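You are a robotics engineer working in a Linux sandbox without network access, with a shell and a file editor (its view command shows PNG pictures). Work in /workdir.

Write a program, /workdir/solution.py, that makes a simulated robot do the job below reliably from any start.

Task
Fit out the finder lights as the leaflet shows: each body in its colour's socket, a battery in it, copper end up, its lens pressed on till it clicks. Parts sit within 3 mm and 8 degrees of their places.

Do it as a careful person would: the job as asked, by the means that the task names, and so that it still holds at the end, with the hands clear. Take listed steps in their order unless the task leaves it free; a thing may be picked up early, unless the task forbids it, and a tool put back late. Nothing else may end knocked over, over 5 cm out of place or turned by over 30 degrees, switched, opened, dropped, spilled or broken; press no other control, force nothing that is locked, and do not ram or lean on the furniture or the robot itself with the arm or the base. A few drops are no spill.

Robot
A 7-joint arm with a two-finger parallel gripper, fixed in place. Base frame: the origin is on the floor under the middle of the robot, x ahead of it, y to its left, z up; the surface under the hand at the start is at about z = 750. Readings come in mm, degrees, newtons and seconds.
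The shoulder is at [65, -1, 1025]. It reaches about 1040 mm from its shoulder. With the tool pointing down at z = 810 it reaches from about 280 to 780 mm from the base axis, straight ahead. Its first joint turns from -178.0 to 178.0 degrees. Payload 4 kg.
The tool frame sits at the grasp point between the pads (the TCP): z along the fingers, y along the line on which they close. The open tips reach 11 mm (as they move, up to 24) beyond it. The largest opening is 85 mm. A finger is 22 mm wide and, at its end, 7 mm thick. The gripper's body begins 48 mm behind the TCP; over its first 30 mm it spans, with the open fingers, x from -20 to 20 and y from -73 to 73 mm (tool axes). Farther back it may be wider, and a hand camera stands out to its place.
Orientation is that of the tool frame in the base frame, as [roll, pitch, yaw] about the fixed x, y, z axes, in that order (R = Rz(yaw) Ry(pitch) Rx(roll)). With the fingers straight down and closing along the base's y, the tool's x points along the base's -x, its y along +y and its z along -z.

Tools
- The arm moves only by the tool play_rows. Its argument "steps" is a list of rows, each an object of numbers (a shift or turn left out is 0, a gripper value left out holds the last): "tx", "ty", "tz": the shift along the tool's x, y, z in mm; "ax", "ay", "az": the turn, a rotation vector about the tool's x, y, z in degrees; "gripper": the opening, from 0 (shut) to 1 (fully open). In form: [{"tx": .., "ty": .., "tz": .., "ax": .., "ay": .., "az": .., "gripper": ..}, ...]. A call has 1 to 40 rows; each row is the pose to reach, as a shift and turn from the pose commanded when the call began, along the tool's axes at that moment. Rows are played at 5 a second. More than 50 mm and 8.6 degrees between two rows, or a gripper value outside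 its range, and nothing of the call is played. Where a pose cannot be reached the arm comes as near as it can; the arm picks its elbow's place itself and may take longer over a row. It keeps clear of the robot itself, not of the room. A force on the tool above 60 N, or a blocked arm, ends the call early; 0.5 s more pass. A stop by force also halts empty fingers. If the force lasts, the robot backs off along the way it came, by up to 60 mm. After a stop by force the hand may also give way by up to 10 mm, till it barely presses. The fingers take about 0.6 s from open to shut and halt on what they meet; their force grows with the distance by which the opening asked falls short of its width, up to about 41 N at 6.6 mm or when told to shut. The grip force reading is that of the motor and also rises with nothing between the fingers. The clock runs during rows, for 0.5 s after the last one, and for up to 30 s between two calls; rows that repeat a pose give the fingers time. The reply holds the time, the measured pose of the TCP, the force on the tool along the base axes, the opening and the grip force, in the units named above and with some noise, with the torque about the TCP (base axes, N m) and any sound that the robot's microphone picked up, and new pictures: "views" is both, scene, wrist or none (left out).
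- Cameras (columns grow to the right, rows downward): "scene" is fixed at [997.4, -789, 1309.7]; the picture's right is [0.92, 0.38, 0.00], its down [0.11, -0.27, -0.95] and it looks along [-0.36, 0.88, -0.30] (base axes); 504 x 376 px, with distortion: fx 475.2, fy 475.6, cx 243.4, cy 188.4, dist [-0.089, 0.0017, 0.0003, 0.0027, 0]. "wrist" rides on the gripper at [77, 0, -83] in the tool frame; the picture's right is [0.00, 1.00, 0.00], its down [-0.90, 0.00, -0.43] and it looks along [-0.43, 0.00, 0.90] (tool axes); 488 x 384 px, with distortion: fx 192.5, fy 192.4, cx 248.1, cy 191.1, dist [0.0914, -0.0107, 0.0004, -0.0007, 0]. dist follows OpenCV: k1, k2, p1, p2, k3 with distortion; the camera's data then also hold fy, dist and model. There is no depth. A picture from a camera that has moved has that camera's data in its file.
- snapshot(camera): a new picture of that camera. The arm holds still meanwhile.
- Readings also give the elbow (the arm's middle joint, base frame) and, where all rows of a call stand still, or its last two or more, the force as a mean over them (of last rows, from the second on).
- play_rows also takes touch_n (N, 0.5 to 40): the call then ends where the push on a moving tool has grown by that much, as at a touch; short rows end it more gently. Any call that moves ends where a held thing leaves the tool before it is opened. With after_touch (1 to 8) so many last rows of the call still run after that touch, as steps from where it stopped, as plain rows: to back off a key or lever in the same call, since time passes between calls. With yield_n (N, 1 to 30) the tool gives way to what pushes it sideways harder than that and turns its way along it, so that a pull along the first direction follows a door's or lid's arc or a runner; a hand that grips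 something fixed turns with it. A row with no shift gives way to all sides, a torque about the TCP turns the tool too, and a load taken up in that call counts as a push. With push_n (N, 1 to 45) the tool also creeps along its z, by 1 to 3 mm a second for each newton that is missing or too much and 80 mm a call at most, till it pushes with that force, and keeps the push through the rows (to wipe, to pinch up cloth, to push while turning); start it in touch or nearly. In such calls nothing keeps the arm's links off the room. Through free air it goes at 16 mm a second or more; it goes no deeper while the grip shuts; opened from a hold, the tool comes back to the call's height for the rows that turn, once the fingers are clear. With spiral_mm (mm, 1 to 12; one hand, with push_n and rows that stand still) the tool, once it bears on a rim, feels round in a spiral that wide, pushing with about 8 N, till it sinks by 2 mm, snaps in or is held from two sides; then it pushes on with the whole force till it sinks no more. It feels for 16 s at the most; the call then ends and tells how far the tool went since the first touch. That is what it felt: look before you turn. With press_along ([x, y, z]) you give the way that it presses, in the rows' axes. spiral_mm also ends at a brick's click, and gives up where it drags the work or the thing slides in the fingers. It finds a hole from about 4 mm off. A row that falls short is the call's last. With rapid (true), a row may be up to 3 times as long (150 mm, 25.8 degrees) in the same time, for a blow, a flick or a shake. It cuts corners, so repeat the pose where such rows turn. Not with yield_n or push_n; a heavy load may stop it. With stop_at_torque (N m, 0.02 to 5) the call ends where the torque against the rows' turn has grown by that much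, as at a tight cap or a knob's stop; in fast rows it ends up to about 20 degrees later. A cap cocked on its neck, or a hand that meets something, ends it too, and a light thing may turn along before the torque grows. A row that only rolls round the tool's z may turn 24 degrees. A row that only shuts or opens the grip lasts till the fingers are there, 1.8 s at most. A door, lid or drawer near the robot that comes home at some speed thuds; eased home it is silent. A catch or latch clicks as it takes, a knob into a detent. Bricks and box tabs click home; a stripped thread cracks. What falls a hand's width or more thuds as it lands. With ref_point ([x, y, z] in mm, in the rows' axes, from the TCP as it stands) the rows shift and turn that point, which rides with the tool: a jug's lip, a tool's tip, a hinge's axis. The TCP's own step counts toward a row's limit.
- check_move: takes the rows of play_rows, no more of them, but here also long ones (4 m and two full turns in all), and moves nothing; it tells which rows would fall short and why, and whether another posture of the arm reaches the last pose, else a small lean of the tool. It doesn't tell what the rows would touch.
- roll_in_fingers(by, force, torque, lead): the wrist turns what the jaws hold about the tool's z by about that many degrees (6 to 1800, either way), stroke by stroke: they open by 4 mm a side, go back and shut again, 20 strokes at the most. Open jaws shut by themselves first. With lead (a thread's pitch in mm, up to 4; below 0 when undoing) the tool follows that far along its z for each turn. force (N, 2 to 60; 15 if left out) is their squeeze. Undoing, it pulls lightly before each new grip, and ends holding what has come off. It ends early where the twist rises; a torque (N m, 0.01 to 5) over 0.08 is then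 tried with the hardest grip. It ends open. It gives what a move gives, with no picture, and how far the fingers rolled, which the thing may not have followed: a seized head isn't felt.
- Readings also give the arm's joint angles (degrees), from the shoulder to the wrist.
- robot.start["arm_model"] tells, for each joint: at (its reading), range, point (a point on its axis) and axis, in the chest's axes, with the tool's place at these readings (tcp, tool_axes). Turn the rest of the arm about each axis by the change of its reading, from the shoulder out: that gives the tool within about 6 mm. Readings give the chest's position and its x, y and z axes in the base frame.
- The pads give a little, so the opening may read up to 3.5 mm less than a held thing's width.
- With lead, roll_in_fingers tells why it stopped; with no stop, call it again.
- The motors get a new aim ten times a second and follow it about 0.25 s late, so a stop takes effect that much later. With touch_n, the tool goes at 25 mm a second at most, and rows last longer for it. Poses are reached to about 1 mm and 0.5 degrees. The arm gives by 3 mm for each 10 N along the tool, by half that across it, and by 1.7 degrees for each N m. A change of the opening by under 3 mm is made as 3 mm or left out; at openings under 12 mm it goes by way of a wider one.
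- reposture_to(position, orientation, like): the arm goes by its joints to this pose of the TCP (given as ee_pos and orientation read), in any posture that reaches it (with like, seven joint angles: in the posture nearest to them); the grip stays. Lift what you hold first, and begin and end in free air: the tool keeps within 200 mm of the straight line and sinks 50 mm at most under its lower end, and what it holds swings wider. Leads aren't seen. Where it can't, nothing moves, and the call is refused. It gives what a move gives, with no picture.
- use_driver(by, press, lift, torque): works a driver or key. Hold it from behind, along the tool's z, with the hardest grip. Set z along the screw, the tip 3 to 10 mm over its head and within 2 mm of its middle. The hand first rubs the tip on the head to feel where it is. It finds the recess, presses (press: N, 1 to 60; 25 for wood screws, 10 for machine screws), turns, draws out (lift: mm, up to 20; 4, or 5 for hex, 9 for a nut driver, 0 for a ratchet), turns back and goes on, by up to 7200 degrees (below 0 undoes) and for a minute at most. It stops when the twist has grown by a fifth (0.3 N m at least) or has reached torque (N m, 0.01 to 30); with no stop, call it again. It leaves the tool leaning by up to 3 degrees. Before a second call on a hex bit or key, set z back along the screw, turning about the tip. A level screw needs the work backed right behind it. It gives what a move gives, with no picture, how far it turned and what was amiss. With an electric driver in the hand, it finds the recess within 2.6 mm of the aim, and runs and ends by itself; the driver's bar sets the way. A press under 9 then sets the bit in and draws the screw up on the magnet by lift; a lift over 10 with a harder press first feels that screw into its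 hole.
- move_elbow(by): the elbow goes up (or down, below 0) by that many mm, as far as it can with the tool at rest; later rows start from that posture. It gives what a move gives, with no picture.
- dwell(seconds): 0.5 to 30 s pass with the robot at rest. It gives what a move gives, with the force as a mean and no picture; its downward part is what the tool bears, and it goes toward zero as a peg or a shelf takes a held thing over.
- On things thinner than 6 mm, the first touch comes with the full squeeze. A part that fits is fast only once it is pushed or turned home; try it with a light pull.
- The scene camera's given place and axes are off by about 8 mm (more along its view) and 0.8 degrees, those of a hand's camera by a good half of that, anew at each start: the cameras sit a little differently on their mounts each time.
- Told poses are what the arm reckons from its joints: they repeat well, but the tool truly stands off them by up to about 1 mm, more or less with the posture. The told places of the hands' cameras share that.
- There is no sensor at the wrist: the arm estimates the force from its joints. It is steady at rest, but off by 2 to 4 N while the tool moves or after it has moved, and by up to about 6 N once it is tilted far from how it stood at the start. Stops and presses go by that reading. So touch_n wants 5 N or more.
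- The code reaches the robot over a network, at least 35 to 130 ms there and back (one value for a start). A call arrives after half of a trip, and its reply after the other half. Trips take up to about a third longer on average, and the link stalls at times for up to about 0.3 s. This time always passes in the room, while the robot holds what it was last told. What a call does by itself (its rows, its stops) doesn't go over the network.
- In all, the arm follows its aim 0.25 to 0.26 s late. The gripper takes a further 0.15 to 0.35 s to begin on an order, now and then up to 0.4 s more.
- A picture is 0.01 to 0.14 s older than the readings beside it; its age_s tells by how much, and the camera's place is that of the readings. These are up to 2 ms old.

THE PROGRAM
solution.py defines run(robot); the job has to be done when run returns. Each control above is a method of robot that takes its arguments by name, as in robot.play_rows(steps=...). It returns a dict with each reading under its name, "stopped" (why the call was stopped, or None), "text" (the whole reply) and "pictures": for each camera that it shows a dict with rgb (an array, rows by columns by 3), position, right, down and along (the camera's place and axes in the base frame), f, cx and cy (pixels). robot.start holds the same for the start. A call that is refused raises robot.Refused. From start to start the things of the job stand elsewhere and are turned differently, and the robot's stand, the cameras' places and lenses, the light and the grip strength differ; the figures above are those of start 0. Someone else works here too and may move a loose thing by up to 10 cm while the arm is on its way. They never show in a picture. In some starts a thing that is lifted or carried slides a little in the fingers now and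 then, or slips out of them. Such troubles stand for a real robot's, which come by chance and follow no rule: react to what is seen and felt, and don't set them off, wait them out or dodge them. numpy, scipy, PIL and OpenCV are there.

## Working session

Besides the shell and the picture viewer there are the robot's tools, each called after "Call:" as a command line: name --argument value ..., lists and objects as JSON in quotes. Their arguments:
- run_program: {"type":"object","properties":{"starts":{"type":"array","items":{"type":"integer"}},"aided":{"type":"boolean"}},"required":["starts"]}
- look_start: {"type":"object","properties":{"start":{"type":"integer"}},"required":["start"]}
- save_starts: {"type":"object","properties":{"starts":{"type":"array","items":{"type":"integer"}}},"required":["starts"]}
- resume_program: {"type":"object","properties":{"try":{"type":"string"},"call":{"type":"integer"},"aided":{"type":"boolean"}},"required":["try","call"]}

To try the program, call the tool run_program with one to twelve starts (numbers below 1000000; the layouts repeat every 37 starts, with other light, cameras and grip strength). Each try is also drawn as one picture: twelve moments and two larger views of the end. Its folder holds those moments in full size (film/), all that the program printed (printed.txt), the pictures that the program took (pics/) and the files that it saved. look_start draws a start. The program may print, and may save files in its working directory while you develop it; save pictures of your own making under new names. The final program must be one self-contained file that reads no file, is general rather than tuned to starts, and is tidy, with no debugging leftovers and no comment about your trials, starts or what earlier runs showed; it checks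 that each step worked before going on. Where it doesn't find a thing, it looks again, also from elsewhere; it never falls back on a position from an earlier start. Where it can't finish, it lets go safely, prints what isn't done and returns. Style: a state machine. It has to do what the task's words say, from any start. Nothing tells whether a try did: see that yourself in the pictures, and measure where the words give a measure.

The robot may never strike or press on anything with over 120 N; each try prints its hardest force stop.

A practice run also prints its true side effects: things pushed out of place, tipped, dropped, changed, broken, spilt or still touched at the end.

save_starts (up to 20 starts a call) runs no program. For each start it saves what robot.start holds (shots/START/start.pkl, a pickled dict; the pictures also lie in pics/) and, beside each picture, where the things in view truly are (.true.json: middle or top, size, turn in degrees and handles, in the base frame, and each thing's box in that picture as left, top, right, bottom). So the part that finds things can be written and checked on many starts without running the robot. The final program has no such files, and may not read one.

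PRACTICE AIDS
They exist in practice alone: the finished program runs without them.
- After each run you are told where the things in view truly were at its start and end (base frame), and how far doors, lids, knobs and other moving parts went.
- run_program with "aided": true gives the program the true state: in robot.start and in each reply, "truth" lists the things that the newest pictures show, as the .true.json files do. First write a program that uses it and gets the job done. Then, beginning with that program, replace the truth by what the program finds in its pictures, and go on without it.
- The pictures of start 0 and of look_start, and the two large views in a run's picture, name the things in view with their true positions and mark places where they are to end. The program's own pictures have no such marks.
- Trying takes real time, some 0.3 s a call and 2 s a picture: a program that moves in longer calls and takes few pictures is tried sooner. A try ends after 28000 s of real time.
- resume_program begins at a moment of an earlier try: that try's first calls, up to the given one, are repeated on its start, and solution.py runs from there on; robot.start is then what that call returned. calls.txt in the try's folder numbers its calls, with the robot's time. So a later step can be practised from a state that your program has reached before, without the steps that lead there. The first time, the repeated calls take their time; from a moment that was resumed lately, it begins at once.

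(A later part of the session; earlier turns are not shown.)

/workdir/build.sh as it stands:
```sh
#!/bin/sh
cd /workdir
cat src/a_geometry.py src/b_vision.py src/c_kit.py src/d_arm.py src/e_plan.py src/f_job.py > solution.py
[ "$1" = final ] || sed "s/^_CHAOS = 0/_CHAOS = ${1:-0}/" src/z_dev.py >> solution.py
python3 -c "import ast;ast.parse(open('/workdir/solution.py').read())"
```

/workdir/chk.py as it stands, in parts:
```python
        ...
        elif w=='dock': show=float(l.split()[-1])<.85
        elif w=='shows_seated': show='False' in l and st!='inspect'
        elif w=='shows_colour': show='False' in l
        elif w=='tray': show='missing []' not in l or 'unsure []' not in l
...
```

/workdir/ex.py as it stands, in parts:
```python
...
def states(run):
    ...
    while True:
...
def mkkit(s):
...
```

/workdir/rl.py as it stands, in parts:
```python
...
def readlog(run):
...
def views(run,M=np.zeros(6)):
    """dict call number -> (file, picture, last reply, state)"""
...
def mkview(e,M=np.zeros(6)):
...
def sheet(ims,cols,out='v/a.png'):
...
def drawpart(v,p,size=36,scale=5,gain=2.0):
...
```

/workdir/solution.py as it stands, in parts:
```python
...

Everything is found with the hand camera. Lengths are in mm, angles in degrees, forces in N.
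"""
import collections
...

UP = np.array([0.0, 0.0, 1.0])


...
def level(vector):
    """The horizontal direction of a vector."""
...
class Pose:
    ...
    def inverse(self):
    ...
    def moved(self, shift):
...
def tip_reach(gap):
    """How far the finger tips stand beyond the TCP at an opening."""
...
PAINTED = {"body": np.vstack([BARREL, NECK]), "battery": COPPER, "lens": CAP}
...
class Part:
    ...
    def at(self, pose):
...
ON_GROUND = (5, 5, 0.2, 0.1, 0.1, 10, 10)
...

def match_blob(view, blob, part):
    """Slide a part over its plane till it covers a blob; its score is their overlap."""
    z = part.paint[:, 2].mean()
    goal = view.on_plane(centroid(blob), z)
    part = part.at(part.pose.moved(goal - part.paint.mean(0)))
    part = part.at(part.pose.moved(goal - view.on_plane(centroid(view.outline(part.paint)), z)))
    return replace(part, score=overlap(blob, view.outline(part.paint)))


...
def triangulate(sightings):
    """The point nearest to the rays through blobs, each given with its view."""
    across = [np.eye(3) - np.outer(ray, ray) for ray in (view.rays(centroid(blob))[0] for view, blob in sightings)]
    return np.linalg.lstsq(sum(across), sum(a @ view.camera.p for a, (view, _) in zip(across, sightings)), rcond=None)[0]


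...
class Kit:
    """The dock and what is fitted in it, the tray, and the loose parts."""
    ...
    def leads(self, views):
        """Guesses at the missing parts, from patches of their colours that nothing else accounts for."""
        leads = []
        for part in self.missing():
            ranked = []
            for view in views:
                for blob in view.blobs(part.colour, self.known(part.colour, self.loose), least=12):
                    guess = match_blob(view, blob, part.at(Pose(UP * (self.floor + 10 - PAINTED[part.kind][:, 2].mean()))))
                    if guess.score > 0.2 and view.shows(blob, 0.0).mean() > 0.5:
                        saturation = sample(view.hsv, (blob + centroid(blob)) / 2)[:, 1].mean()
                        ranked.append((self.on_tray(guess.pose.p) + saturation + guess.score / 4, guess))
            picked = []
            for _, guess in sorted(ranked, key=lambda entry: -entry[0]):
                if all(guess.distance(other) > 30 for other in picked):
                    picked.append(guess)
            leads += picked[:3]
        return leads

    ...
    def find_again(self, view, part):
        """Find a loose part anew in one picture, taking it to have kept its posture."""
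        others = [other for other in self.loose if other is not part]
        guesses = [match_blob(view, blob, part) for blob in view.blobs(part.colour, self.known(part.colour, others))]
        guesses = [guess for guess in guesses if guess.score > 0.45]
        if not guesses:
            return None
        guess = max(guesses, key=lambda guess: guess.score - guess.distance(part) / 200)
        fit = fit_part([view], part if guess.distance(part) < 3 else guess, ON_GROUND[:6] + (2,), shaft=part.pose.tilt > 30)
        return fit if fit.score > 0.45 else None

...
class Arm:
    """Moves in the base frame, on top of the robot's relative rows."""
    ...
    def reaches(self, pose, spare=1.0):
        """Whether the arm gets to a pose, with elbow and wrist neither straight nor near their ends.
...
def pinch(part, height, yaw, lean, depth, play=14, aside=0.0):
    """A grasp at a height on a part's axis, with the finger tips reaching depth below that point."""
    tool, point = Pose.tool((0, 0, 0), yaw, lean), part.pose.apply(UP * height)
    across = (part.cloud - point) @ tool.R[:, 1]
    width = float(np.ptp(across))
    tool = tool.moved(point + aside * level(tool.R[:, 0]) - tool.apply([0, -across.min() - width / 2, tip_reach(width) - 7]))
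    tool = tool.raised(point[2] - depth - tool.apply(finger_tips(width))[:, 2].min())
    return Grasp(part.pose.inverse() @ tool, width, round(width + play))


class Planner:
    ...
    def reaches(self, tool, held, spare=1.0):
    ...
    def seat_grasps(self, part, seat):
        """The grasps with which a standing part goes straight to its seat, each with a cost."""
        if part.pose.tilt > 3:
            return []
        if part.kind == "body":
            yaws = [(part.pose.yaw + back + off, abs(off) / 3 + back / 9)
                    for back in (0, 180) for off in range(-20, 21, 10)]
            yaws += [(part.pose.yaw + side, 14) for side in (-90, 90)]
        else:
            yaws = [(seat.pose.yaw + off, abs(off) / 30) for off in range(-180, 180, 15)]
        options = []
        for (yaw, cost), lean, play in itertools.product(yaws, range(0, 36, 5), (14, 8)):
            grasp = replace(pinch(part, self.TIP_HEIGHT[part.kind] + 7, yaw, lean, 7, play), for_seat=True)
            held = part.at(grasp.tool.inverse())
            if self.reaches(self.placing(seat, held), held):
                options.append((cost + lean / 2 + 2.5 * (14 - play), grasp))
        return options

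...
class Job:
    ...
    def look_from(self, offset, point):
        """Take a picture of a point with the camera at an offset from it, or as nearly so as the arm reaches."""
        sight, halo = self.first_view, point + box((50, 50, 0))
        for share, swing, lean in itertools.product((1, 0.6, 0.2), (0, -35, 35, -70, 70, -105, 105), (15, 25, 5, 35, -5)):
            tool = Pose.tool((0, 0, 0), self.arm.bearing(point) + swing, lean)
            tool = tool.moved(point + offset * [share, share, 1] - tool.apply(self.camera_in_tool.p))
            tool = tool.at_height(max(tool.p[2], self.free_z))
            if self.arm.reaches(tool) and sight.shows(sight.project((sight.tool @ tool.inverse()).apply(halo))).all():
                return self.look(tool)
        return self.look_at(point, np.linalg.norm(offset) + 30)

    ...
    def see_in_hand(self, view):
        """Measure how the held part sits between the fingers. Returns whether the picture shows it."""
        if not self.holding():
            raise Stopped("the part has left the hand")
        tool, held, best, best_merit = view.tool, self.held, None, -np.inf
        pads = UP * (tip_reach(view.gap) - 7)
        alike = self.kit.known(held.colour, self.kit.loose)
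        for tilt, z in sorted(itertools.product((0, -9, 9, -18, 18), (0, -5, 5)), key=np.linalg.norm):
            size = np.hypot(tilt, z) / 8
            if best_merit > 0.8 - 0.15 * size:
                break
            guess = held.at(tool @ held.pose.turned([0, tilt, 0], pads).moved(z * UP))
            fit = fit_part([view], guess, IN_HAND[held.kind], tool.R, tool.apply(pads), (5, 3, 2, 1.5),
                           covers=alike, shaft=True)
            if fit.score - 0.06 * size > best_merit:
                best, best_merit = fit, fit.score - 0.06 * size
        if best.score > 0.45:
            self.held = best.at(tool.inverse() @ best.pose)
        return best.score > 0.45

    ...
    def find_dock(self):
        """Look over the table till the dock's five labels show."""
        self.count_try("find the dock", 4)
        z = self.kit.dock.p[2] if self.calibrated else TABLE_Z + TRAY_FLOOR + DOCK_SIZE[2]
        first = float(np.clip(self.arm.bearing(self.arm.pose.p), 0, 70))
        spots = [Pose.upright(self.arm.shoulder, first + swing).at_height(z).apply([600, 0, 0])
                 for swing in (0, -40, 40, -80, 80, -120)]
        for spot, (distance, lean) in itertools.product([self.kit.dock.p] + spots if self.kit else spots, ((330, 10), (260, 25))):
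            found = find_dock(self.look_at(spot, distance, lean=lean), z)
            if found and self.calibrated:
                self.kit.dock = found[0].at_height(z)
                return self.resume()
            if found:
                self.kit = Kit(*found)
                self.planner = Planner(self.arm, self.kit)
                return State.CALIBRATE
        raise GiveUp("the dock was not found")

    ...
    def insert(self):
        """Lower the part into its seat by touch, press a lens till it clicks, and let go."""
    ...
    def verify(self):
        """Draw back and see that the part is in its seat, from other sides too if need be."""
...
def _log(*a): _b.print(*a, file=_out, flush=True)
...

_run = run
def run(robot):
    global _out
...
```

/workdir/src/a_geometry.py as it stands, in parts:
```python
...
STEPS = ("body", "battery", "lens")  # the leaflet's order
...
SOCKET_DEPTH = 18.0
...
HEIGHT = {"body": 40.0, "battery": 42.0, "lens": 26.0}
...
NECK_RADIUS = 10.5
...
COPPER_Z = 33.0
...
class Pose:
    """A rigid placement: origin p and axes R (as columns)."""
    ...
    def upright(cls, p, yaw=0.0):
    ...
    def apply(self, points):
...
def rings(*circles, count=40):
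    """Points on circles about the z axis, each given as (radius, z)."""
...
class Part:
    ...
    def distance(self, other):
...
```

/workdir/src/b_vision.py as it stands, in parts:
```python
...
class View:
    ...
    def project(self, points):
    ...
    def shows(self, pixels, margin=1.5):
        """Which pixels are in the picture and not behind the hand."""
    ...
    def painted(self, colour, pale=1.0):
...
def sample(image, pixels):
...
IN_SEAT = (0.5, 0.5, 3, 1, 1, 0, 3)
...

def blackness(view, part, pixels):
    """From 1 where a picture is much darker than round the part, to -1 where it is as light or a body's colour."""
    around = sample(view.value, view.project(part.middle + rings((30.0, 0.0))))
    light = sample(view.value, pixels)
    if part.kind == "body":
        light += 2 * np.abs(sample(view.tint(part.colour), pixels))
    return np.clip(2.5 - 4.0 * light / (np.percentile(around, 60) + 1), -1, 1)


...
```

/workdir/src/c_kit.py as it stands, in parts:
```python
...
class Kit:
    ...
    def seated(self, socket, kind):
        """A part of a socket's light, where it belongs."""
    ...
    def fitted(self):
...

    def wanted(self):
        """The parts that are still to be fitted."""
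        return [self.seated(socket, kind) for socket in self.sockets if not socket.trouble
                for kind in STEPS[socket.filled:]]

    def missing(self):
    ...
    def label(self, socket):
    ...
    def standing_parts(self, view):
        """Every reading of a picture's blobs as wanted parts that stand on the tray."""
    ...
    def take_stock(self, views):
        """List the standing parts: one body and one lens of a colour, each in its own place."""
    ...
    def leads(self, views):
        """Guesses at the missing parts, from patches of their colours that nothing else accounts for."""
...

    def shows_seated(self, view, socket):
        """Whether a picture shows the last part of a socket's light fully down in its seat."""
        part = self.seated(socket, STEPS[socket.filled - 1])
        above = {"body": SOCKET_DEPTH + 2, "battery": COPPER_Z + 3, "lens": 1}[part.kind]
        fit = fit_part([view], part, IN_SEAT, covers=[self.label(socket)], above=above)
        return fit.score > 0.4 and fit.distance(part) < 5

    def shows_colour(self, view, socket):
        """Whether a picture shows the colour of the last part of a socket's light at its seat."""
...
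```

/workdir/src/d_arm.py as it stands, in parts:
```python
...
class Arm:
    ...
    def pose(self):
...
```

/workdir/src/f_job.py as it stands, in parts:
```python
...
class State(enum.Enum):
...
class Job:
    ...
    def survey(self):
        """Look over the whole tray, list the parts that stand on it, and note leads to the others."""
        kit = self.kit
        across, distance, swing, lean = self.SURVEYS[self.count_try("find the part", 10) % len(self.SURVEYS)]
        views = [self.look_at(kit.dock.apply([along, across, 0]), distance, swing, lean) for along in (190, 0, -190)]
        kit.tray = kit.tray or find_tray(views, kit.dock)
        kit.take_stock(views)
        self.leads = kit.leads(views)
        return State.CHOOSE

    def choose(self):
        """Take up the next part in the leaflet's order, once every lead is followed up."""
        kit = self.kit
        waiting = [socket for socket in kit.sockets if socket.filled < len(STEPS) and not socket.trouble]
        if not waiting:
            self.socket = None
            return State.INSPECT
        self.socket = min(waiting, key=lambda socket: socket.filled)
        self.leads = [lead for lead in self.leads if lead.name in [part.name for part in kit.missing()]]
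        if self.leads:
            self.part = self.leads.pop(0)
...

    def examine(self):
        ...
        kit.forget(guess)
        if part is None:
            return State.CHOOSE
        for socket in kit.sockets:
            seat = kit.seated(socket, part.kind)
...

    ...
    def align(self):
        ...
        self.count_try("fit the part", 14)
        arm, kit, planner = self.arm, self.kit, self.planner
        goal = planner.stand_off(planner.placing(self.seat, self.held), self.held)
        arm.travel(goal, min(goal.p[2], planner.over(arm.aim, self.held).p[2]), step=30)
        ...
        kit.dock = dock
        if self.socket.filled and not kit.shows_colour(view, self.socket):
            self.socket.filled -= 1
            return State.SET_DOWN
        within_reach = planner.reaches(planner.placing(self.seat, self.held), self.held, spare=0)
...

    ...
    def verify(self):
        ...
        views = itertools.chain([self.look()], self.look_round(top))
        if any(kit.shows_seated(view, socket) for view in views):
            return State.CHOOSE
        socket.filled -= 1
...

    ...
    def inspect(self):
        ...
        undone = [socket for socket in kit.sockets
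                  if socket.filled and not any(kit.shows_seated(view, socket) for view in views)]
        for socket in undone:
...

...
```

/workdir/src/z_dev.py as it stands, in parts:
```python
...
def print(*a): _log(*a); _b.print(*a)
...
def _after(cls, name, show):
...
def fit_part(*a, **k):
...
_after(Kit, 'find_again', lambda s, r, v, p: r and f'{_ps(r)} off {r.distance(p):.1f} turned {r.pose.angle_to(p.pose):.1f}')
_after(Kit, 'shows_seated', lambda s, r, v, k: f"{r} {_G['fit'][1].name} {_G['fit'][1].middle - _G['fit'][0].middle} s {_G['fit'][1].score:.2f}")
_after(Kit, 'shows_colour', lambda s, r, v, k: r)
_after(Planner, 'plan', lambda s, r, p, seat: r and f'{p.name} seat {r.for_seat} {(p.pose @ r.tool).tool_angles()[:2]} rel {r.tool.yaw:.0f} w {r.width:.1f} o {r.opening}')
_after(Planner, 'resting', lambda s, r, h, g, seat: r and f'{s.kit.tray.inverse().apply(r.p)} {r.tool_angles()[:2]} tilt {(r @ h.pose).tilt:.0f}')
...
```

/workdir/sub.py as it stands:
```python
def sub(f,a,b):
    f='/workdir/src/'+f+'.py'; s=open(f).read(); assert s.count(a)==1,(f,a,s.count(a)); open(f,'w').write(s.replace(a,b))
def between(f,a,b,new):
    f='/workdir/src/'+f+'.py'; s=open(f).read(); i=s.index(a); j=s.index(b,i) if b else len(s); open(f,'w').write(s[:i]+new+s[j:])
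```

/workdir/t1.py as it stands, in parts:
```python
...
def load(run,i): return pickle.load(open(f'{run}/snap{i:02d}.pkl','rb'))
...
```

```bash
cd /workdir && sed -n 5,22p runs/014_start107/debug.txt | cut -c1-150; python3 - <<'EOF'
exec(open('ex.py').read())
L=readlog('runs/014_start107')
for e in L[26:44]:
    r=e[3]; print(e[0],e[1][:4],e[4],r.get('ee_pos'),r.get('finger_gap'),r.get('stopped'),[(t['centre'],t['yaw'],t['tilt']) for t in r.get('truth') or [] if t['name']=='red light body'])
run='runs/014_start105'; V=views(run); S=states(run); s=[s for s in S if s[1]=='choose'][0]; k=mkkit(s)
b=Part('body','blue',Pose.upright([105.3,653.7,753.5],24)); ims=[]
for n in V:
    if V[n][3]=='survey':
        v=mkview(V[n],s[2]); print(n,v.project(b.middle),[(p.name,p.middle,round(p.score,2)) for p in k.standing_parts(v) if p.colour=='blue'])
        if len(ims)<2: ims.append(drawpart(v,b,40,4,1.5))
        if n==20: ims=ims[:1]+[drawpart(v,b,40,4,1.5)]
sheet(ims,2)
EOF
```

```text
  tray [ -0. -54. -30.] loose 15 min 0.54 unsure [] missing []
[22] examine
  measure red body [135.1 643.4 773.8] tilt 0 head 141.5 s 0.86 -> red body [135.4 643.3 773.9] tilt 0 head 80.6 s 0.86 (4s)
[28] approach
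  plan red body seat True [80.61 -0.  ] rel 0 w 25.0 o 39 
  find_again red body [135.4 643.3 773.9] tilt 0 head 79.4 s 1.00 off 0.1 turned 1.2 
[30] grasp
  feel 9 left -0.0 side [ 0.28 -0.08] F [0.2, 0.7, 1.3] 
[35] examine
  measure red body [135.4 643.3 773.9] tilt 0 head 79.4 s 1.00 -> red body [141.4 673.1 773.6] tilt 0 head 79.2 s 0.83 (4s)
[41] approach
  plan red body seat True [79.18 -0.  ] rel -0 w 25.0 o 39 
  find_again red body [141.3 673.  773.6] tilt 0 head 78.7 s 0.91 off 0.1 turned 0.5 
[43] grasp
  feel 9 left -0.2 side [ 0.41 -0.12] F [0.6, -0.5, 0.8] 
[46] align
  see_in_hand True d [ 0.5  -1.04 -2.43] rot [-0.01 -1.02 -0.08] s 0.85 gap 23.9 
  dock [-0.07  0.07  0.16] 0.01 1.0
26 play examine [135.8, 660.5, 838.6] 85.1 None [([136.0, 645.0, 774.0], -10.0, 0)]
27 snap examine None None None [([136.0, 645.0, 774.0], -10.0, 0)]
28 play approach [135.7, 643.3, 827.2] 38.9 None [([136.0, 645.0, 774.0], -10.0, 0)]
29 snap approach None None None [([136.0, 645.0, 774.0], -10.0, 0)]
30 play grasp [135.4, 643.2, 822.8] 38.9 None [([136.0, 645.0, 774.0], -10.0, 0)]
31 play grasp [135.7, 643.2, 798.3] 38.9 None [([142.0, 674.0, 774.0], -11.0, 0)]
32 play grasp [135.7, 643.2, 798.3] 0.0 None [([142.0, 674.0, 774.0], -11.0, 0)]
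33 play grasp [135.6, 643.1, 798.3] 38.9 None [([142.0, 674.0, 774.0], -11.0, 0)]
34 play grasp [135.7, 642.8, 839.3] 38.9 None [([142.0, 674.0, 774.0], -11.0, 0)]
35 play examine [63.5, 563.2, 839.1] 84.9 None [([142.0, 674.0, 774.0], -11.0, 0)]
36 snap examine None None None [([142.0, 674.0, 774.0], -11.0, 0)]
37 play examine [184.2, 549.6, 838.6] 84.9 None [([142.0, 674.0, 774.0], -11.0, 0)]
38 snap examine None None None [([142.0, 674.0, 774.0], -11.0, 0)]
39 play examine [135.5, 660.3, 838.5] 84.9 None [([142.0, 674.0, 774.0], -11.0, 0)]
40 snap examine None None None [([142.0, 674.0, 774.0], -11.0, 0)]
41 play approach [141.4, 673.7, 826.4] 39.1 None [([142.0, 674.0, 774.0], -11.0, 0)]
42 snap approach None None None [([142.0, 674.0, 774.0], -11.0, 0)]
43 play grasp [141.4, 672.9, 822.4] 39.1 None [([142.0, 674.0, 774.0], -11.0, 0)]
16 [-154.78  219.39] [('blue lens', array([463.96, 382.35, 766.48]), 0.63)]
18 [  7.32 149.24] [('blue lens', array([464.18, 382.01, 766.47]), 0.91)]
20 [178.74 189.22] [('blue lens', array([ 96.41, 649.68, 766.5 ]), 0.5)]
```

View /workdir/v/a.png

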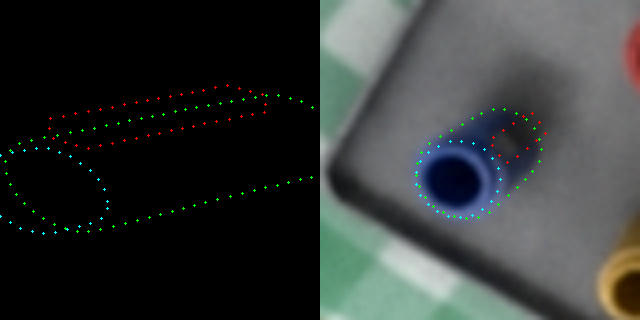

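```bash
cd /workdir && python3 - <<'EOF'
from sub import *
sub('z_dev',"_run = run\n","""_feel = Arm.feel; _seated = Kit.shows_seated
def _skip_press(self, goal, force, step):
    if _CHAOS < 0 and force == 32 and _G['job'].socket.colour in ('red', 'purple'): _log('  CHAOS no press'); return 15.0
    return _feel(self, goal, force, step)
def _blind(self, view, socket):
    if _CHAOS < 0 and _G['seq'].count('inspect') == 1 and _G['seq'][-1] == 'inspect' and socket.colour == 'yellow': return False
    return _seated(self, view, socket)
Arm.feel = _skip_press; Kit.shows_seated = _blind
_run = run
""")
EOF
./build.sh -1; grep -n "^_CHAOS" solution.py
```

```text
1569:_CHAOS = -1
```

Call:
run_program --starts '[17,5]' --aided true

```text
start 17: the program ran to its end; ended at 669 s after 453 calls; force stops 0; side effects: none; picture: runs/015_start17/film.png
truly, at the start (base frame, mm): red light body middle [242.0, 680.0, 774.0], turned -10.0 degrees; battery middle [283.0, 549.0, 778.0], turned 45.0 degrees; yellow light body middle [222.0, 612.0, 774.0], turned -95.0 degrees; battery middle [314.0, 518.0, 778.0], turned 45.0 degrees; green light body middle [263.0, 745.0, 774.0], turned 35.0 degrees; battery middle [345.0, 486.0, 778.0], turned 45.0 degrees; blue light body middle [179.0, 656.0, 774.0], turned -65.0 degrees; battery middle [376.0, 455.0, 778.0], turned 45.0 degrees; purple light body middle [309.0, 699.0, 774.0], turned -120.0 degrees; battery middle [407.0, 424.0, 778.0], turned 45.0 degrees; red lens middle [471.0, 361.0, 767.0], turned 45.0 degrees; yellow lens middle [601.0, 406.0, 767.0], turned 45.0 degrees; green lens middle [513.0, 318.0, 767.0], turned 45.0 degrees; blue lens middle [536.0, 383.0, 767.0], turned 45.0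 degrees; purple lens middle [559.0, 448.0, 767.0], turned 45.0 degrees
truly, at the end (base frame, mm): red light body middle [360.0, 638.0, 786.0], turned -44.0 degrees; yellow light body middle [394.0, 604.0, 786.0], turned -45.0 degrees; green light body middle [429.0, 571.0, 786.0], turned -46.0 degrees; blue light body middle [463.0, 537.0, 786.0], turned -44.0 degrees; purple light body middle [496.0, 503.0, 786.0], turned -46.0 degrees; red lens middle [359.0, 637.0, 815.0], turned 45.0 degrees; yellow lens middle [392.0, 603.0, 815.0], turned 0.0 degrees; green lens middle [427.0, 569.0, 815.0], turned 90.0 degrees; blue lens middle [461.0, 535.0, 815.0], turned 45.0 degrees; purple lens middle [494.0, 501.0, 815.0], turned 45.0 degrees; charging dock middle [426.0, 568.0, 769.0], turned -45.0 degrees; kit tray middle [389.0, 531.0, 760.0], turned -45.0 degrees; pen button middle [639.0, 474.0, 755.0], slid to -0.0 (shut 0.0, open 5.0); full paper roll middle [555.0, 743.0, 778.0], turned 105.0 degrees; ballpoint pen middle [673.0, 534.0, 755.0], turned -28.0 degrees; printer feed button middle [661.0, 680.0, 796.0], slid to -0.0 (shut 0.0, open 2.0)
truly, parts that move: pen button slides from 0 (shut) to 5 (open) mm: -0 at the start, -0 to -0 on the way, -0 at the end; printer feed button slides from 0 (shut) to 2 (open) mm: -0 at the start, -0 to -0 on the way, -0 at the end
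All five lights are fitted out.
t 668 {'survey': 11, 'examine': 20, 'press': 3, 'inspect': 1}

start 5: the program ran to its end; ended at 471 s after 293 calls; force stops 0; side effects: none; picture: runs/015_start5/film.png
truly, at the start (base frame, mm): red light body middle [502.0, 459.0, 774.0], turned -55.0 degrees; battery middle [438.0, 338.0, 778.0], turned 0.0 degrees; yellow light body middle [440.0, 426.0, 774.0], turned -140.0 degrees; battery middle [438.0, 294.0, 778.0], turned 0.0 degrees; green light body middle [563.0, 490.0, 774.0], turned -10.0 degrees; battery middle [438.0, 250.0, 778.0], turned 0.0 degrees; blue light body middle [440.0, 487.0, 774.0], turned -110.0 degrees; battery middle [438.0, 206.0, 778.0], turned 0.0 degrees; purple light body middle [563.0, 425.0, 774.0], turned -165.0 degrees; battery middle [438.0, 162.0, 778.0], turned 0.0 degrees; red lens middle [438.0, 72.0, 767.0], turned 0.0 degrees; yellow lens middle [562.0, 12.0, 767.0], turned 0.0 degrees; green lens middle [438.0, 12.0, 767.0], turned 0.0 degrees; blue lens middle [500.0, 42.0, 767.0], turned 0.0 degrees; purple lens middle [562.0, 72.0, 767.0], turned 0.0 degrees; charging dock middle [552.0, 250.0, 769.0], turned -90.0 degrees
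truly, at the end (base frame, mm): red light body middle [557.0, 347.0, 786.0], turned -90.0 degrees; yellow light body middle [556.0, 299.0, 786.0], turned -90.0 degrees; blue light body middle [556.0, 203.0, 786.0], turned -89.0 degrees; purple light body middle [557.0, 155.0, 786.0], turned -92.0 degrees; red lens middle [554.0, 347.0, 815.0], turned 0.0 degrees; yellow lens middle [554.0, 299.0, 815.0], turned 45.0 degrees; green lens middle [554.0, 251.0, 815.0], turned 46.0 degrees; blue lens middle [554.0, 203.0, 815.0], turned 0.0 degrees; purple lens middle [554.0, 155.0, 815.0], turned 0.0 degrees; charging dock middle [553.0, 251.0, 769.0], turned -90.0 degrees; kit tray middle [501.0, 250.0, 760.0], turned -90.0 degrees; pen button middle [637.0, 33.0, 755.0], slid to -0.0 (shut 0.0, open 5.0); full paper roll middle [768.0, 283.0, 778.0], turned 60.0 degrees; ballpoint pen middle [704.0, 52.0, 755.0], turned -73.0 degrees; printer feed button middle [798.0, 163.0, 796.0], slid to -0.0 (shut 0.0, open 2.0); printer test button middle [801.0, 144.0, 796.0], slid to -0.0 (shut 0.0, open 2.0)
truly, parts that move: pen button slides from 0 (shut) to 5 (open) mm: -0 at the start, -0 to -0 on the way, -0 at the end; printer feed button slides from 0 (shut) to 2 (open) mm: -0 at the start, -0 to -0 on the way, -0 at the end; printer test button slides from 0 (shut) to 2 (open) mm: -0 at the start, -0 to -0 on the way, -0 at the end
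All five lights are fitted out.
t 471 {'survey': 2, 'examine': 4, 'press': 3, 'inspect': 1}
```

```bash
cd /workdir && W=170 python3 chk.py runs/015_start5 runs/015_start17 | sed 's/ tilt 0 head 0.0//; s/side .* F/F/' | cut -c1-150 | head -62
```

```text
== runs/015_start5
  [179] red lens | CHAOS no press
  [182] press
  [182] red lens | feel 38 left 18.3 F [-3.3, -2.9, 26.0]
  [233] purple lens | CHAOS no press
  [236] press
  [236] purple lens | feel 38 left 18.2 F [-3.6, -2.2, 30.8]
  [247] purple lens | tray [  0.31 -54.49 -29.99] loose 0 min 9 unsure [] missing ['yellow lens']
  [247] purple lens | lead yellow lens [556.  325.5 755.2] s 0.61
  [247] purple lens | lead yellow lens [568.7 238.7 755.2] s 0.32
  [253] purple lens | measure yellow lens [556.  325.5 755.2] s 0.61 -> None
  [259] purple lens | measure yellow lens [568.7 238.7 755.2] s 0.32 -> None
  [265] purple lens | tray [  0.31 -54.49 -29.99] loose 0 min 9 unsure [] missing ['yellow lens']
  [265] purple lens | lead yellow lens [561.4 232.4 755.2] s 0.68
  [265] purple lens | lead yellow lens [564.  315.1 755.2] s 0.54
  [271] purple lens | measure yellow lens [561.4 232.4 755.2] s 0.68 -> None
  [277] purple lens | measure yellow lens [564.  315.1 755.2] s 0.54 -> yellow lens [554.8 297.1 813.4] tilt 3 head 124.8 s 0.32 (5s)
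  [283] press
  [283] purple lens | feel 38 left 18.2 F [-4.6, -5.9, 27.3]
== runs/015_start17
  [188] red lens | CHAOS no press
  [191] press
  [191] red lens | feel 38 left 19.2 F [-0.5, -4.1, 23.5]
  [242] purple lens | CHAOS no press
  [245] press
  [245] purple lens | feel 38 left 18.9 F [0.3, -3.1, 24.7]
  [256] purple lens | tray [  0.1  -54.5  -29.88] loose 0 min 9 unsure [] missing ['yellow lens']
  [256] purple lens | lead yellow lens [382.1 638.1 754.1] s 0.62
  [256] purple lens | lead yellow lens [437.3 575.6 754.1] s 0.67
  [262] purple lens | measure yellow lens [382.1 638.1 754.1] s 0.62 -> None
  [268] purple lens | measure yellow lens [437.3 575.6 754.1] s 0.67 -> None
  [274] purple lens | tray [  0.1  -54.5  -29.88] loose 0 min 9 unsure [] missing ['yellow lens']
  [274] purple lens | lead yellow lens [436.1 566.4 754.1] s 0.66
  [274] purple lens | lead yellow lens [381.7 624.9 754.1] s 0.57
  [280] purple lens | measure yellow lens [436.1 566.4 754.1] s 0.66 -> None
  [286] purple lens | measure yellow lens [381.7 624.9 754.1] s 0.57 -> None (5s)
  [292] purple lens | tray [  0.1  -54.5  -29.88] loose 0 min 9 unsure [] missing ['yellow lens']
  [292] purple lens | lead yellow lens [437.4 576.4 754.1] s 0.67
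  [292] purple lens | lead yellow lens [381.9 638.6 754.1] s 0.61
  [298] purple lens | measure yellow lens [437.4 576.4 754.1] s 0.67 -> None
  [304] purple lens | measure yellow lens [381.9 638.6 754.1] s 0.61 -> None
  [310] purple lens | tray [  0.1  -54.5  -29.88] loose 0 min 9 unsure [] missing ['yellow lens']
  [310] purple lens | lead yellow lens [396.4 620.  754.1] s 0.44
  [316] purple lens | measure yellow lens [396.4 620.  754.1] s 0.44 -> None (6s)
  [322] purple lens | tray [  0.1  -54.5  -29.88] loose 0 min 9 unsure [] missing ['yellow lens']
  [322] purple lens | lead yellow lens [355.8 650.9 754.1] s 0.53
  [322] purple lens | lead yellow lens [424.2 581.6 754.1] s 0.37
  [328] purple lens | measure yellow lens [355.8 650.9 754.1] s 0.53 -> None
  [334] purple lens | measure yellow lens [424.2 581.6 754.1] s 0.37 -> None
  [340] purple lens | tray [  0.1  -54.5  -29.88] loose 0 min 9 unsure [] missing ['yellow lens']
  [340] purple lens | lead yellow lens [439.1 574.5 754.1] s 0.66
  [340] purple lens | lead yellow lens [389.3 630.4 754.1] s 0.56
  [346] purple lens | measure yellow lens [439.1 574.5 754.1] s 0.66 -> None
  [352] purple lens | measure yellow lens [389.3 630.4 754.1] s 0.56 -> None (8s)
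  [358] purple lens | tray [  0.1  -54.5  -29.88] loose 0 min 9 unsure [] missing ['yellow lens']
  [358] purple lens | lead yellow lens [437.  566.9 754.1] s 0.67
  [358] purple lens | lead yellow lens [381.5 625.6 754.1] s 0.55
  [364] purple lens | measure yellow lens [437.  566.9 754.1] s 0.67 -> None
  [370] purple lens | measure yellow lens [381.5 625.6 754.1] s 0.55 -> None (6s)
  [376] purple lens | tray [  0.1  -54.5  -29.88] loose 0 min 9 unsure [] missing ['yellow lens']
  [376] purple lens | lead yellow lens [382.3 638.  754.1] s 0.62
  [376] purple lens | lead yellow lens [437.4 576.3 754.1] s 0.67
```

```bash
cd /workdir && grep -A1 "press$" runs/015_*/debug.txt | grep -c snap; cat > t9.py <<'EOF'
exec(open('ex.py').read())
import collections
def check(k,v,so,kind):
    part=k.seated(so,kind); above={"body": SOCKET_DEPTH + 2, "battery": COPPER_Z + 3, "lens": 1}[kind]
    if not v.shows(v.project(part.paint)).all() or np.linalg.norm(v.camera.p-part.middle)>400: return None
    fit=fit_part([v],part,IN_SEAT,covers=[k.label(so)],above=above); return fit.score if fit.distance(part)<5 else 0
R=collections.defaultdict(list)
for run in sys.argv[1:]:
    V=views(run); S=states(run)
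    for n,e in V.items():
        if e[3] not in('survey','inspect','verify') or (e[3]=='verify' and n%3): continue
        s=[s for s in S if s[0]<=n][-1]; k=mkkit(s); v=mkview(e,s[2])
        for so in k.sockets:
            if '015' in run and so.colour=='yellow' and n>245: so.filled=3
            if '012_start5' in run and so.colour=='purple' and n>240: continue
            st='verify' if e[3]=='verify' else 'far'
            if so.filled<3:
                c=check(k,v,so,STEPS[so.filled])
                if c is not None: R[(STEPS[so.filled],'absent',st)].append(c)
            if so.filled:
                c=check(k,v,so,STEPS[so.filled-1])
                if c is not None: R[(STEPS[so.filled-1],'there',st)].append(c)
            if so.filled==3:
                c=check(k,v,so,'battery')
                if c is not None: R[('battery','under lens',st)].append(c)
for key in sorted(R): a=np.array(R[key]); print(key,len(a),np.percentile(a,[0,5,50,95,100]),'>.4:',(a>.4).mean().round(2))
EOF
python3 t9.py runs/013_start17 runs/015_start5 runs/012_start12 runs/014_start105 > o1.txt & python3 t9.py runs/013_start21 runs/013_start3 runs/015_start17 runs/012_start5 > o2.txt; wait; cat o1.txt; echo; cat o2.txt
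```

```text
4
('battery', 'absent', 'far') 53 [0.   0.   0.   0.31 0.91] >.4: 0.04
('battery', 'absent', 'verify') 35 [0.   0.   0.08 0.31 0.35] >.4: 0.0
('battery', 'there', 'far') 102 [0.2  0.43 0.69 0.94 1.  ] >.4: 0.95
('battery', 'there', 'verify') 27 [0.59 0.63 0.98 1.   1.  ] >.4: 1.0
('battery', 'under lens', 'far') 94 [0.   0.   0.07 0.32 0.43] >.4: 0.01
('battery', 'under lens', 'verify') 18 [0.   0.   0.12 0.41 0.57] >.4: 0.06
('body', 'absent', 'far') 55 [0.   0.   0.14 0.32 0.37] >.4: 0.0
('body', 'absent', 'verify') 22 [0.   0.   0.01 0.12 0.22] >.4: 0.0
('body', 'there', 'far') 60 [0.86 0.9  0.99 1.   1.  ] >.4: 1.0
('body', 'there', 'verify') 39 [0.76 0.82 0.91 1.   1.  ] >.4: 1.0
('lens', 'absent', 'far') 99 [0.   0.06 0.11 0.32 0.62] >.4: 0.04
('lens', 'absent', 'verify') 25 [0.   0.01 0.12 0.51 0.55] >.4: 0.2
('lens', 'there', 'far') 89 [0.71 0.8  1.   1.   1.  ] >.4: 1.0
('lens', 'there', 'verify') 18 [0.85 0.87 1.   1.   1.  ] >.4: 1.0

('battery', 'absent', 'far') 26 [0.   0.   0.21 0.53 0.61] >.4: 0.15
('battery', 'absent', 'verify') 44 [0.   0.   0.07 0.33 0.73] >.4: 0.05
('battery', 'there', 'far') 115 [0.24 0.44 0.65 0.95 1.  ] >.4: 0.96
('battery', 'there', 'verify') 41 [0.67 0.73 1.   1.   1.  ] >.4: 1.0
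('battery', 'under lens', 'far') 177 [0.   0.   0.03 0.31 0.43] >.4: 0.02
('battery', 'under lens', 'verify') 27 [0.   0.   0.14 0.46 0.48] >.4: 0.11
('body', 'absent', 'far') 74 [0.   0.   0.17 0.33 0.35] >.4: 0.0
('body', 'absent', 'verify') 21 [0.   0.   0.   0.12 0.22] >.4: 0.0
('body', 'there', 'far') 26 [0.9  0.92 0.99 1.   1.  ] >.4: 1.0
('body', 'there', 'verify') 46 [0.85 0.87 0.94 0.99 1.  ] >.4: 1.0
('lens', 'absent', 'far') 111 [0.   0.   0.11 0.41 1.  ] >.4: 0.05
('lens', 'absent', 'verify') 38 [0.   0.   0.08 0.22 0.26] >.4: 0.0
('lens', 'there', 'far') 169 [0.72 0.82 1.   1.   1.  ] >.4: 1.0
('lens', 'there', 'verify') 25 [0.85 0.9  1.   1.   1.  ] >.4: 1.0
```

```bash
cd /workdir && cat > t9.py <<'EOF'
exec(open('ex.py').read())
out=[]
def check(k,v,so,kind):
    part=k.seated(so,kind); above={"body": SOCKET_DEPTH + 2, "battery": COPPER_Z + 3, "lens": 1}[kind]
    if not v.shows(v.project(part.paint)).all() or np.linalg.norm(v.camera.p-part.middle)>400: return None
    fit=fit_part([v],part,IN_SEAT,covers=[k.label(so)],above=above)
    px=v.project(fit.pose.apply(rings((4.5,HEIGHT[kind]))))
    bore=v.project(k.seated(so,'body').pose.apply(rings((3,40),(5,40))))
    white=np.percentile(sample(v.value,v.project(k.dock.apply(rings((22,0))+[so.x,0,0]))),70)
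    return (fit.score if fit.distance(part)<5 else 0, sample(v.painted(part.colour,0.6),px).mean(), np.percentile(sample(v.value,px),20)/white, np.percentile(sample(v.value,bore),30)/white, fit.distance(part))
for run in sys.argv[2:]:
    V=views(run); S=states(run)
    for n,e in V.items():
        if e[3] not in('survey','inspect','verify') or (e[3]=='verify' and n%2): continue
        s=[s for s in S if s[0]<=n][-1]; k=mkkit(s); v=mkview(e,s[2])
        for so in k.sockets:
            if '015' in run and so.colour=='yellow' and n>245: so.filled=3
            if '012_start5' in run and so.colour=='purple' and n>240: continue
            for kind,there in ((STEPS[min(so.filled,2)],False),(STEPS[so.filled-1],True)):
                if kind=='body' or (there and not so.filled) or (not there and so.filled==3): continue
                c=check(k,v,so,kind)
                if c: out.append((run,n,e[3],so.colour,kind,there,c))
pickle.dump(out,open(sys.argv[1],'wb'))
EOF
python3 t9.py s1.pkl runs/013_start17 runs/015_start5 runs/012_start12 runs/014_start105 runs/014_start10[01] & python3 t9.py s2.pkl runs/013_start21 runs/013_start3 runs/015_start17 runs/012_start5 runs/014_start10[23]; wait
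python3 - <<'EOF'
import pickle,numpy as np
np.set_printoptions(precision=2,suppress=True,linewidth=200)
D=pickle.load(open('/workdir/s1.pkl','rb'))+pickle.load(open('/workdir/s2.pkl','rb'))
for d in D:
    if not d[5] and d[6][0]>.5: print(d[0][5:],*d[1:5],np.array(d[6]))
for kind in('battery','lens'):
    a=np.array([d[6] for d in D if d[4]==kind and d[5]]); print(kind,len(a)); print(np.percentile(a,[0,2,10,50,100],axis=0))
a=np.array([d[6] for d in D if d[4]=='battery' and not d[5]]); print('absent',len(a)); print(np.percentile(a,[50,90,98,100],axis=0))
EOF
```

```text
013_start17 317 survey blue lens [0.58 0.   0.54 0.66 2.31]
013_start17 347 survey blue lens [0.62 0.   0.55 0.69 2.52]
012_start12 95 survey green battery [0.89 0.   0.04 0.04 0.6 ]
012_start12 171 survey green battery [0.91 0.   0.04 0.04 0.79]
014_start105 110 verify blue battery [0.9  0.   0.06 0.06 0.63]
013_start21 124 survey green battery [0.53 0.   0.05 0.04 1.88]
013_start3 139 survey green battery [0.52 1.   0.39 0.11 3.86]
013_start3 141 survey green battery [0.61 0.   0.03 0.03 1.24]
015_start17 120 verify blue battery [0.73 0.   0.09 0.09 0.46]
012_start5 294 survey green lens [1.   0.   0.6  0.72 1.59]
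012_start5 294 survey blue lens [0.7  0.   0.61 0.73 1.3 ]
012_start5 366 survey green lens [0.96 0.   0.62 0.75 1.21]
012_start5 366 survey blue lens [0.57 0.   0.62 0.69 0.88]
014_start103 110 verify blue battery [0.77 0.   0.07 0.07 0.66]
battery 350
[[0.2  0.68 0.44 0.17 0.02]
 [0.38 0.87 0.48 0.26 0.15]
 [0.55 1.   0.56 0.43 0.32]
 [0.79 1.   0.75 0.58 1.03]
 [1.   1.   1.64 0.89 3.3 ]]
lens 402
[[0.7  0.88 0.46 0.38 0.08]
 [0.78 0.9  0.69 0.48 0.23]
 [0.88 0.97 0.79 0.55 0.45]
 [1.   1.   0.96 0.75 1.2 ]
 [1.   1.   1.41 1.17 3.62]]
absent 201
[[0.07 0.   0.23 0.16 0.86]
 [0.27 0.9  0.74 0.21 4.55]
 [0.73 1.   0.96 0.26 7.61]
 [0.91 1.   1.02 0.3  8.98]]
```

```bash
cd /workdir && python3 - <<'EOF'
from sub import *
between('c_kit','    def shows_seated(self',None,'''    def shows_seated(self, view, socket, step):
        """Whether a picture shows the part of one of the leaflet's steps down in a socket's light."""
        part = self.seated(socket, STEPS[step])
        above = {"body": SOCKET_DEPTH + 2, "battery": COPPER_Z + 3, "lens": 1}[part.kind]
        fit = fit_part([view], part, IN_SEAT, covers=[self.label(socket)], above=above)
        return fit.score > 0.55 and fit.distance(part) < 5 and top_colour(view, fit) > (0.6 if step else 0.1)


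''')
sub('b_vision','def blackness(','''def top_colour(view, part):
    """The share of a part's top on which a picture shows its colour."""
    top = rings((NECK_RADIUS - 1 if part.kind == "body" else 4.5, HEIGHT[part.kind]))
    return sample(view.painted(part.colour, pale=0.6), view.project(part.pose.apply(top))).mean()


def blackness(''')
sub('f_job','''        if self.socket.filled and not kit.shows_colour(view, self.socket):
            self.socket.filled -= 1
''','''        if socket.filled and top_colour(view, kit.seated(socket, STEPS[socket.filled - 1])) < 0.1:
            socket.filled -= 1
''')
sub('f_job','''        arm, kit, planner = self.arm, self.kit, self.planner
        goal =''','''        arm, kit, planner, socket = self.arm, self.kit, self.planner, self.socket
        goal =''')
sub('f_job','''        kit.take_stock(views)
        self.leads = kit.leads(views)
        return State.CHOOSE
''','''        state = State.CHOOSE
        for socket in kit.waiting():
            if state is State.CHOOSE and any(kit.shows_seated(view, socket, socket.filled) for view in views):
                socket.filled += 1
                if socket.filled == len(STEPS):
                    self.socket, state = socket, State.PRESS
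        kit.take_stock(views)
        self.leads = kit.leads(views)
        return state
''')
sub('f_job','"""Look over the whole tray, list the parts that stand on it, and note leads to the others."""','"""Look over the whole tray: see what is in its seat, list what stands about, and note leads to the rest."""')
sub('f_job','''        waiting = [socket for socket in kit.sockets if socket.filled < len(STEPS) and not socket.trouble]
        if not waiting:
            self.socket = None
            return State.INSPECT
        self.socket = min(waiting, key=lambda socket: socket.filled)
''','''        self.socket = min(kit.waiting(), key=lambda socket: socket.filled, default=None)
        if self.socket is None:
            return State.INSPECT
''')
between('f_job','        if part is None:\n            return State.CHOOSE\n        for socket in kit.sockets:','        return State.CHOOSE\n\n    # ---','''        if part is not None:
            kit.loose.append(part)
''')
sub('f_job','if any(kit.shows_seated(view, socket) for view in views):\n            return State.CHOOSE','if any(kit.shows_seated(view, socket, socket.filled - 1) for view in views):\n            return State.CHOOSE')
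sub('f_job','not any(kit.shows_seated(view, socket) for view in views)]','not any(kit.shows_seated(view, socket, socket.filled - 1) for view in views)]')
sub('c_kit','''    def wanted(self):
        """The parts that are still to be fitted."""
        return [self.seated(socket, kind) for socket in self.sockets if not socket.trouble
                for kind in STEPS[socket.filled:]]
''','''    def waiting(self):
        """The sockets whose lights are neither finished nor given up."""
        return [socket for socket in self.sockets if socket.filled < len(STEPS) and not socket.trouble]

    def wanted(self):
        """The parts that are still to be fitted."""
        return [self.seated(socket, kind) for socket in self.waiting() for kind in STEPS[socket.filled:]]
''')
sub('z_dev',"""lambda s, r, v, k: f"{r} {_G['fit'][1].name}""","""lambda s, r, v, k, step: f"{r} {_G['fit'][1].name}""")
sub('z_dev',"_after(Kit, 'shows_colour', lambda s, r, v, k: r)\n","""_tc = top_colour
def top_colour(view, part):
    r = _tc(view, part)
    if _G['job'].robot.state == 'align': _log('  shows_colour', r >= 0.1, round(r, 2))
    return r
""")
sub('z_dev',"def _blind(self, view, socket):","def _blind(self, view, socket, step):")
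sub('z_dev',"return _seated(self, view, socket)","return _seated(self, view, socket, step)")
EOF
sed -i "s/elif w=='shows_seated': show='False' in l and st!='inspect'/elif w=='shows_seated': show=('False' in l and st=='verify') or ('True' in l and st=='survey')/; s/elif w=='shows_colour': show='False' in l/elif w=='shows_colour': show=float(l.split()[-1])<.5/" chk.py
./build.sh final; awk 'length>120{print FILENAME": "FNR": "length}' src/[a-f]*.py; sed -n '/def examine/,/def approach/p' src/f_job.py
```

```text
src/b_vision.py: 353: 121
src/c_kit.py: 132: 123
src/c_kit.py: 187: 124
src/e_plan.py: 20: 125
src/f_job.py: 115: 122
src/f_job.py: 160: 130
    def examine(self):
        """Look at a part from three sides to learn its posture."""
        kit, guess = self.kit, self.part
        part = kit.measure(list(self.look_round(guess.paint.mean(0))), guess)
        kit.forget(guess)
        if part is not None:
            kit.loose.append(part)
        return State.CHOOSE

    # ------------------------------------------------------------------ states: handling a part

    def approach(self):
```

```bash
cd /workdir && python3 - <<'EOF'
from sub import *
sub('b_vision','''    return np.linalg.lstsq(sum(across), sum(a @ view.camera.p for a, (view, _) in zip(across, sightings)), rcond=None)[0]
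''','''    eyes = sum(a @ view.camera.p for a, (view, _) in zip(across, sightings))
    return np.linalg.lstsq(sum(across), eyes, rcond=None)[0]
''')
sub('c_kit','''            ranked = []
''','''            ranked, part = [], part.at(Pose(UP * (self.floor + 10 - PAINTED[part.kind][:, 2].mean())))
''')
sub('c_kit','match_blob(view, blob, part.at(Pose(UP * (self.floor + 10 - PAINTED[part.kind][:, 2].mean()))))','match_blob(view, blob, part)')
sub('c_kit','''        fit = fit_part([view], part if guess.distance(part) < 3 else guess, ON_GROUND[:6] + (2,), shaft=part.pose.tilt > 30)
''','''        guess = part if guess.distance(part) < 3 else guess
        fit = fit_part([view], guess, ON_GROUND[:6] + (2,), shaft=part.pose.tilt > 30)
''')
sub('e_plan','''    tool = tool.moved(point + aside * level(tool.R[:, 0]) - tool.apply([0, -across.min() - width / 2, tip_reach(width) - 7]))
''','''    between_pads = tool.apply([0, -across.min() - width / 2, tip_reach(width) - PAD_DEPTH])
    tool = tool.moved(point + aside * level(tool.R[:, 0]) - between_pads)
''')
sub('a_geometry','''UP = np.array([0.0, 0.0, 1.0])
''','''PAD_DEPTH = 7.0  # how far behind the finger tips a part is held
UP = np.array([0.0, 0.0, 1.0])
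''')
sub('e_plan','''            grasp = replace(pinch(part, self.TIP_HEIGHT[part.kind] + 7, yaw, lean, 7, play), for_seat=True)
''','''            grasp = pinch(part, self.TIP_HEIGHT[part.kind] + PAD_DEPTH, yaw, lean, PAD_DEPTH, play)
''')
sub('e_plan','options.append((cost + lean / 2 + 2.5 * (14 - play), grasp))','options.append((cost + lean / 2 + 2.5 * (14 - play), replace(grasp, for_seat=True)))')
sub('f_job','tip_reach(view.gap) - 7)','tip_reach(view.gap) - PAD_DEPTH)')
sub('f_job','''            if self.arm.reaches(tool) and sight.shows(sight.project((sight.tool @ tool.inverse()).apply(halo))).all():
''','''            pixels = sight.project((sight.tool @ tool.inverse()).apply(halo))
            if self.arm.reaches(tool) and sight.shows(pixels).all():
''')
sub('f_job','''        for share, swing, lean in itertools.product((1, 0.6, 0.2), (0, -35, 35, -70, 70, -105, 105), (15, 25, 5, 35, -5)):
''','''        swings, leans = (0, -35, 35, -70, 70, -105, 105), (15, 25, 5, 35, -5)
        for share, swing, lean in itertools.product((1, 0.6, 0.2), swings, leans):
''')
sub('f_job','''        for spot, (distance, lean) in itertools.product([self.kit.dock.p] + spots if self.kit else spots, ((330, 10), (260, 25))):
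''','''        if self.kit:
            spots.insert(0, self.kit.dock.p)
        for spot, (distance, lean) in itertools.product(spots, ((330, 10), (260, 25))):
''')
sub('a_geometry','''Everything is found with the hand camera. Lengths are in mm, angles in degrees, forces in N.
''','''The job is a state machine (see State and Job). It finds the dock, calibrates the hand camera on it and
surveys the tray. Then each part in the leaflet's order goes through approach, grasp, align, insert and
verify. A part that has moved is looked for again; one that has fallen is stood up and taken anew.

Lengths are in mm, angles in degrees, forces in N.
''')
EOF
./build.sh final; awk 'length>120{print FILENAME": "FNR": "length}' src/[a-f]*.py
python3 - <<'EOF'
import ast,re,collections
s=open('/workdir/solution.py').read(); t=ast.parse(s)
names=[n.name for n in ast.walk(t) if isinstance(n,(ast.FunctionDef,ast.ClassDef))]+[x.id for n in ast.walk(t) if isinstance(n,ast.Assign) for tg in n.targets for x in ast.walk(tg) if isinstance(x,ast.Name)]
print('used once:',[n for n in set(names) if len(re.findall(r'\b'+n+r'\b',s))<2])
print(len(s.splitlines()))
EOF
./build.sh -1
```

```text
used once: ['inspect', 'survey', 'examine', 'recover', '__matmul__', 'choose', 'set_down']
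1576
```

Call:
run_program --starts '[17]' --aided true

```text
start 17: the program ran to its end; ended at 479 s after 297 calls; force stops 0; side effects: none; picture: runs/016_start17/film.png
truly, at the start (base frame, mm): red light body middle [242.0, 680.0, 774.0], turned -10.0 degrees; battery middle [283.0, 549.0, 778.0], turned 45.0 degrees; yellow light body middle [222.0, 612.0, 774.0], turned -95.0 degrees; battery middle [314.0, 518.0, 778.0], turned 45.0 degrees; green light body middle [263.0, 745.0, 774.0], turned 35.0 degrees; battery middle [345.0, 486.0, 778.0], turned 45.0 degrees; blue light body middle [179.0, 656.0, 774.0], turned -65.0 degrees; battery middle [376.0, 455.0, 778.0], turned 45.0 degrees; purple light body middle [309.0, 699.0, 774.0], turned -120.0 degrees; battery middle [407.0, 424.0, 778.0], turned 45.0 degrees; red lens middle [471.0, 361.0, 767.0], turned 45.0 degrees; yellow lens middle [601.0, 406.0, 767.0], turned 45.0 degrees; green lens middle [513.0, 318.0, 767.0], turned 45.0 degrees; blue lens middle [536.0, 383.0, 767.0], turned 45.0 degrees; purple lens middle [559.0, 448.0, 767.0], turned 45.0 degrees
truly, at the end (base frame, mm): red light body middle [360.0, 638.0, 786.0], turned -43.0 degrees; yellow light body middle [394.0, 604.0, 786.0], turned -45.0 degrees; green light body middle [428.0, 571.0, 786.0], turned -43.0 degrees; blue light body middle [462.0, 537.0, 786.0], turned -44.0 degrees; purple light body middle [496.0, 503.0, 786.0], turned -44.0 degrees; red lens middle [358.0, 637.0, 815.0], turned 45.0 degrees; yellow lens middle [392.0, 603.0, 815.0], turned 90.0 degrees; green lens middle [427.0, 569.0, 815.0], turned 90.0 degrees; blue lens middle [461.0, 535.0, 815.0], turned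 45.0 degrees; purple lens middle [494.0, 501.0, 815.0], turned 45.0 degrees; charging dock middle [426.0, 568.0, 769.0], turned -45.0 degrees; kit tray middle [389.0, 531.0, 760.0], turned -45.0 degrees; pen button middle [639.0, 474.0, 755.0], slid to -0.0 (shut 0.0, open 5.0); full paper roll middle [555.0, 743.0, 778.0], turned 105.0 degrees; ballpoint pen middle [673.0, 534.0, 755.0], turned -28.0 degrees; printer feed button middle [661.0, 680.0, 796.0], slid to -0.0 (shut 0.0, open 2.0)
truly, parts that move: pen button slides from 0 (shut) to 5 (open) mm: -0 at the start, -0 to -0 on the way, -0 at the end; printer feed button slides from 0 (shut) to 2 (open) mm: -0 at the start, -0 to -0 on the way, -0 at the end
All five lights are fitted out.
t 479 {'survey': 2, 'examine': 2, 'approach': 1, 'grasp': 1, 'press': 3, 'inspect': 1}
```

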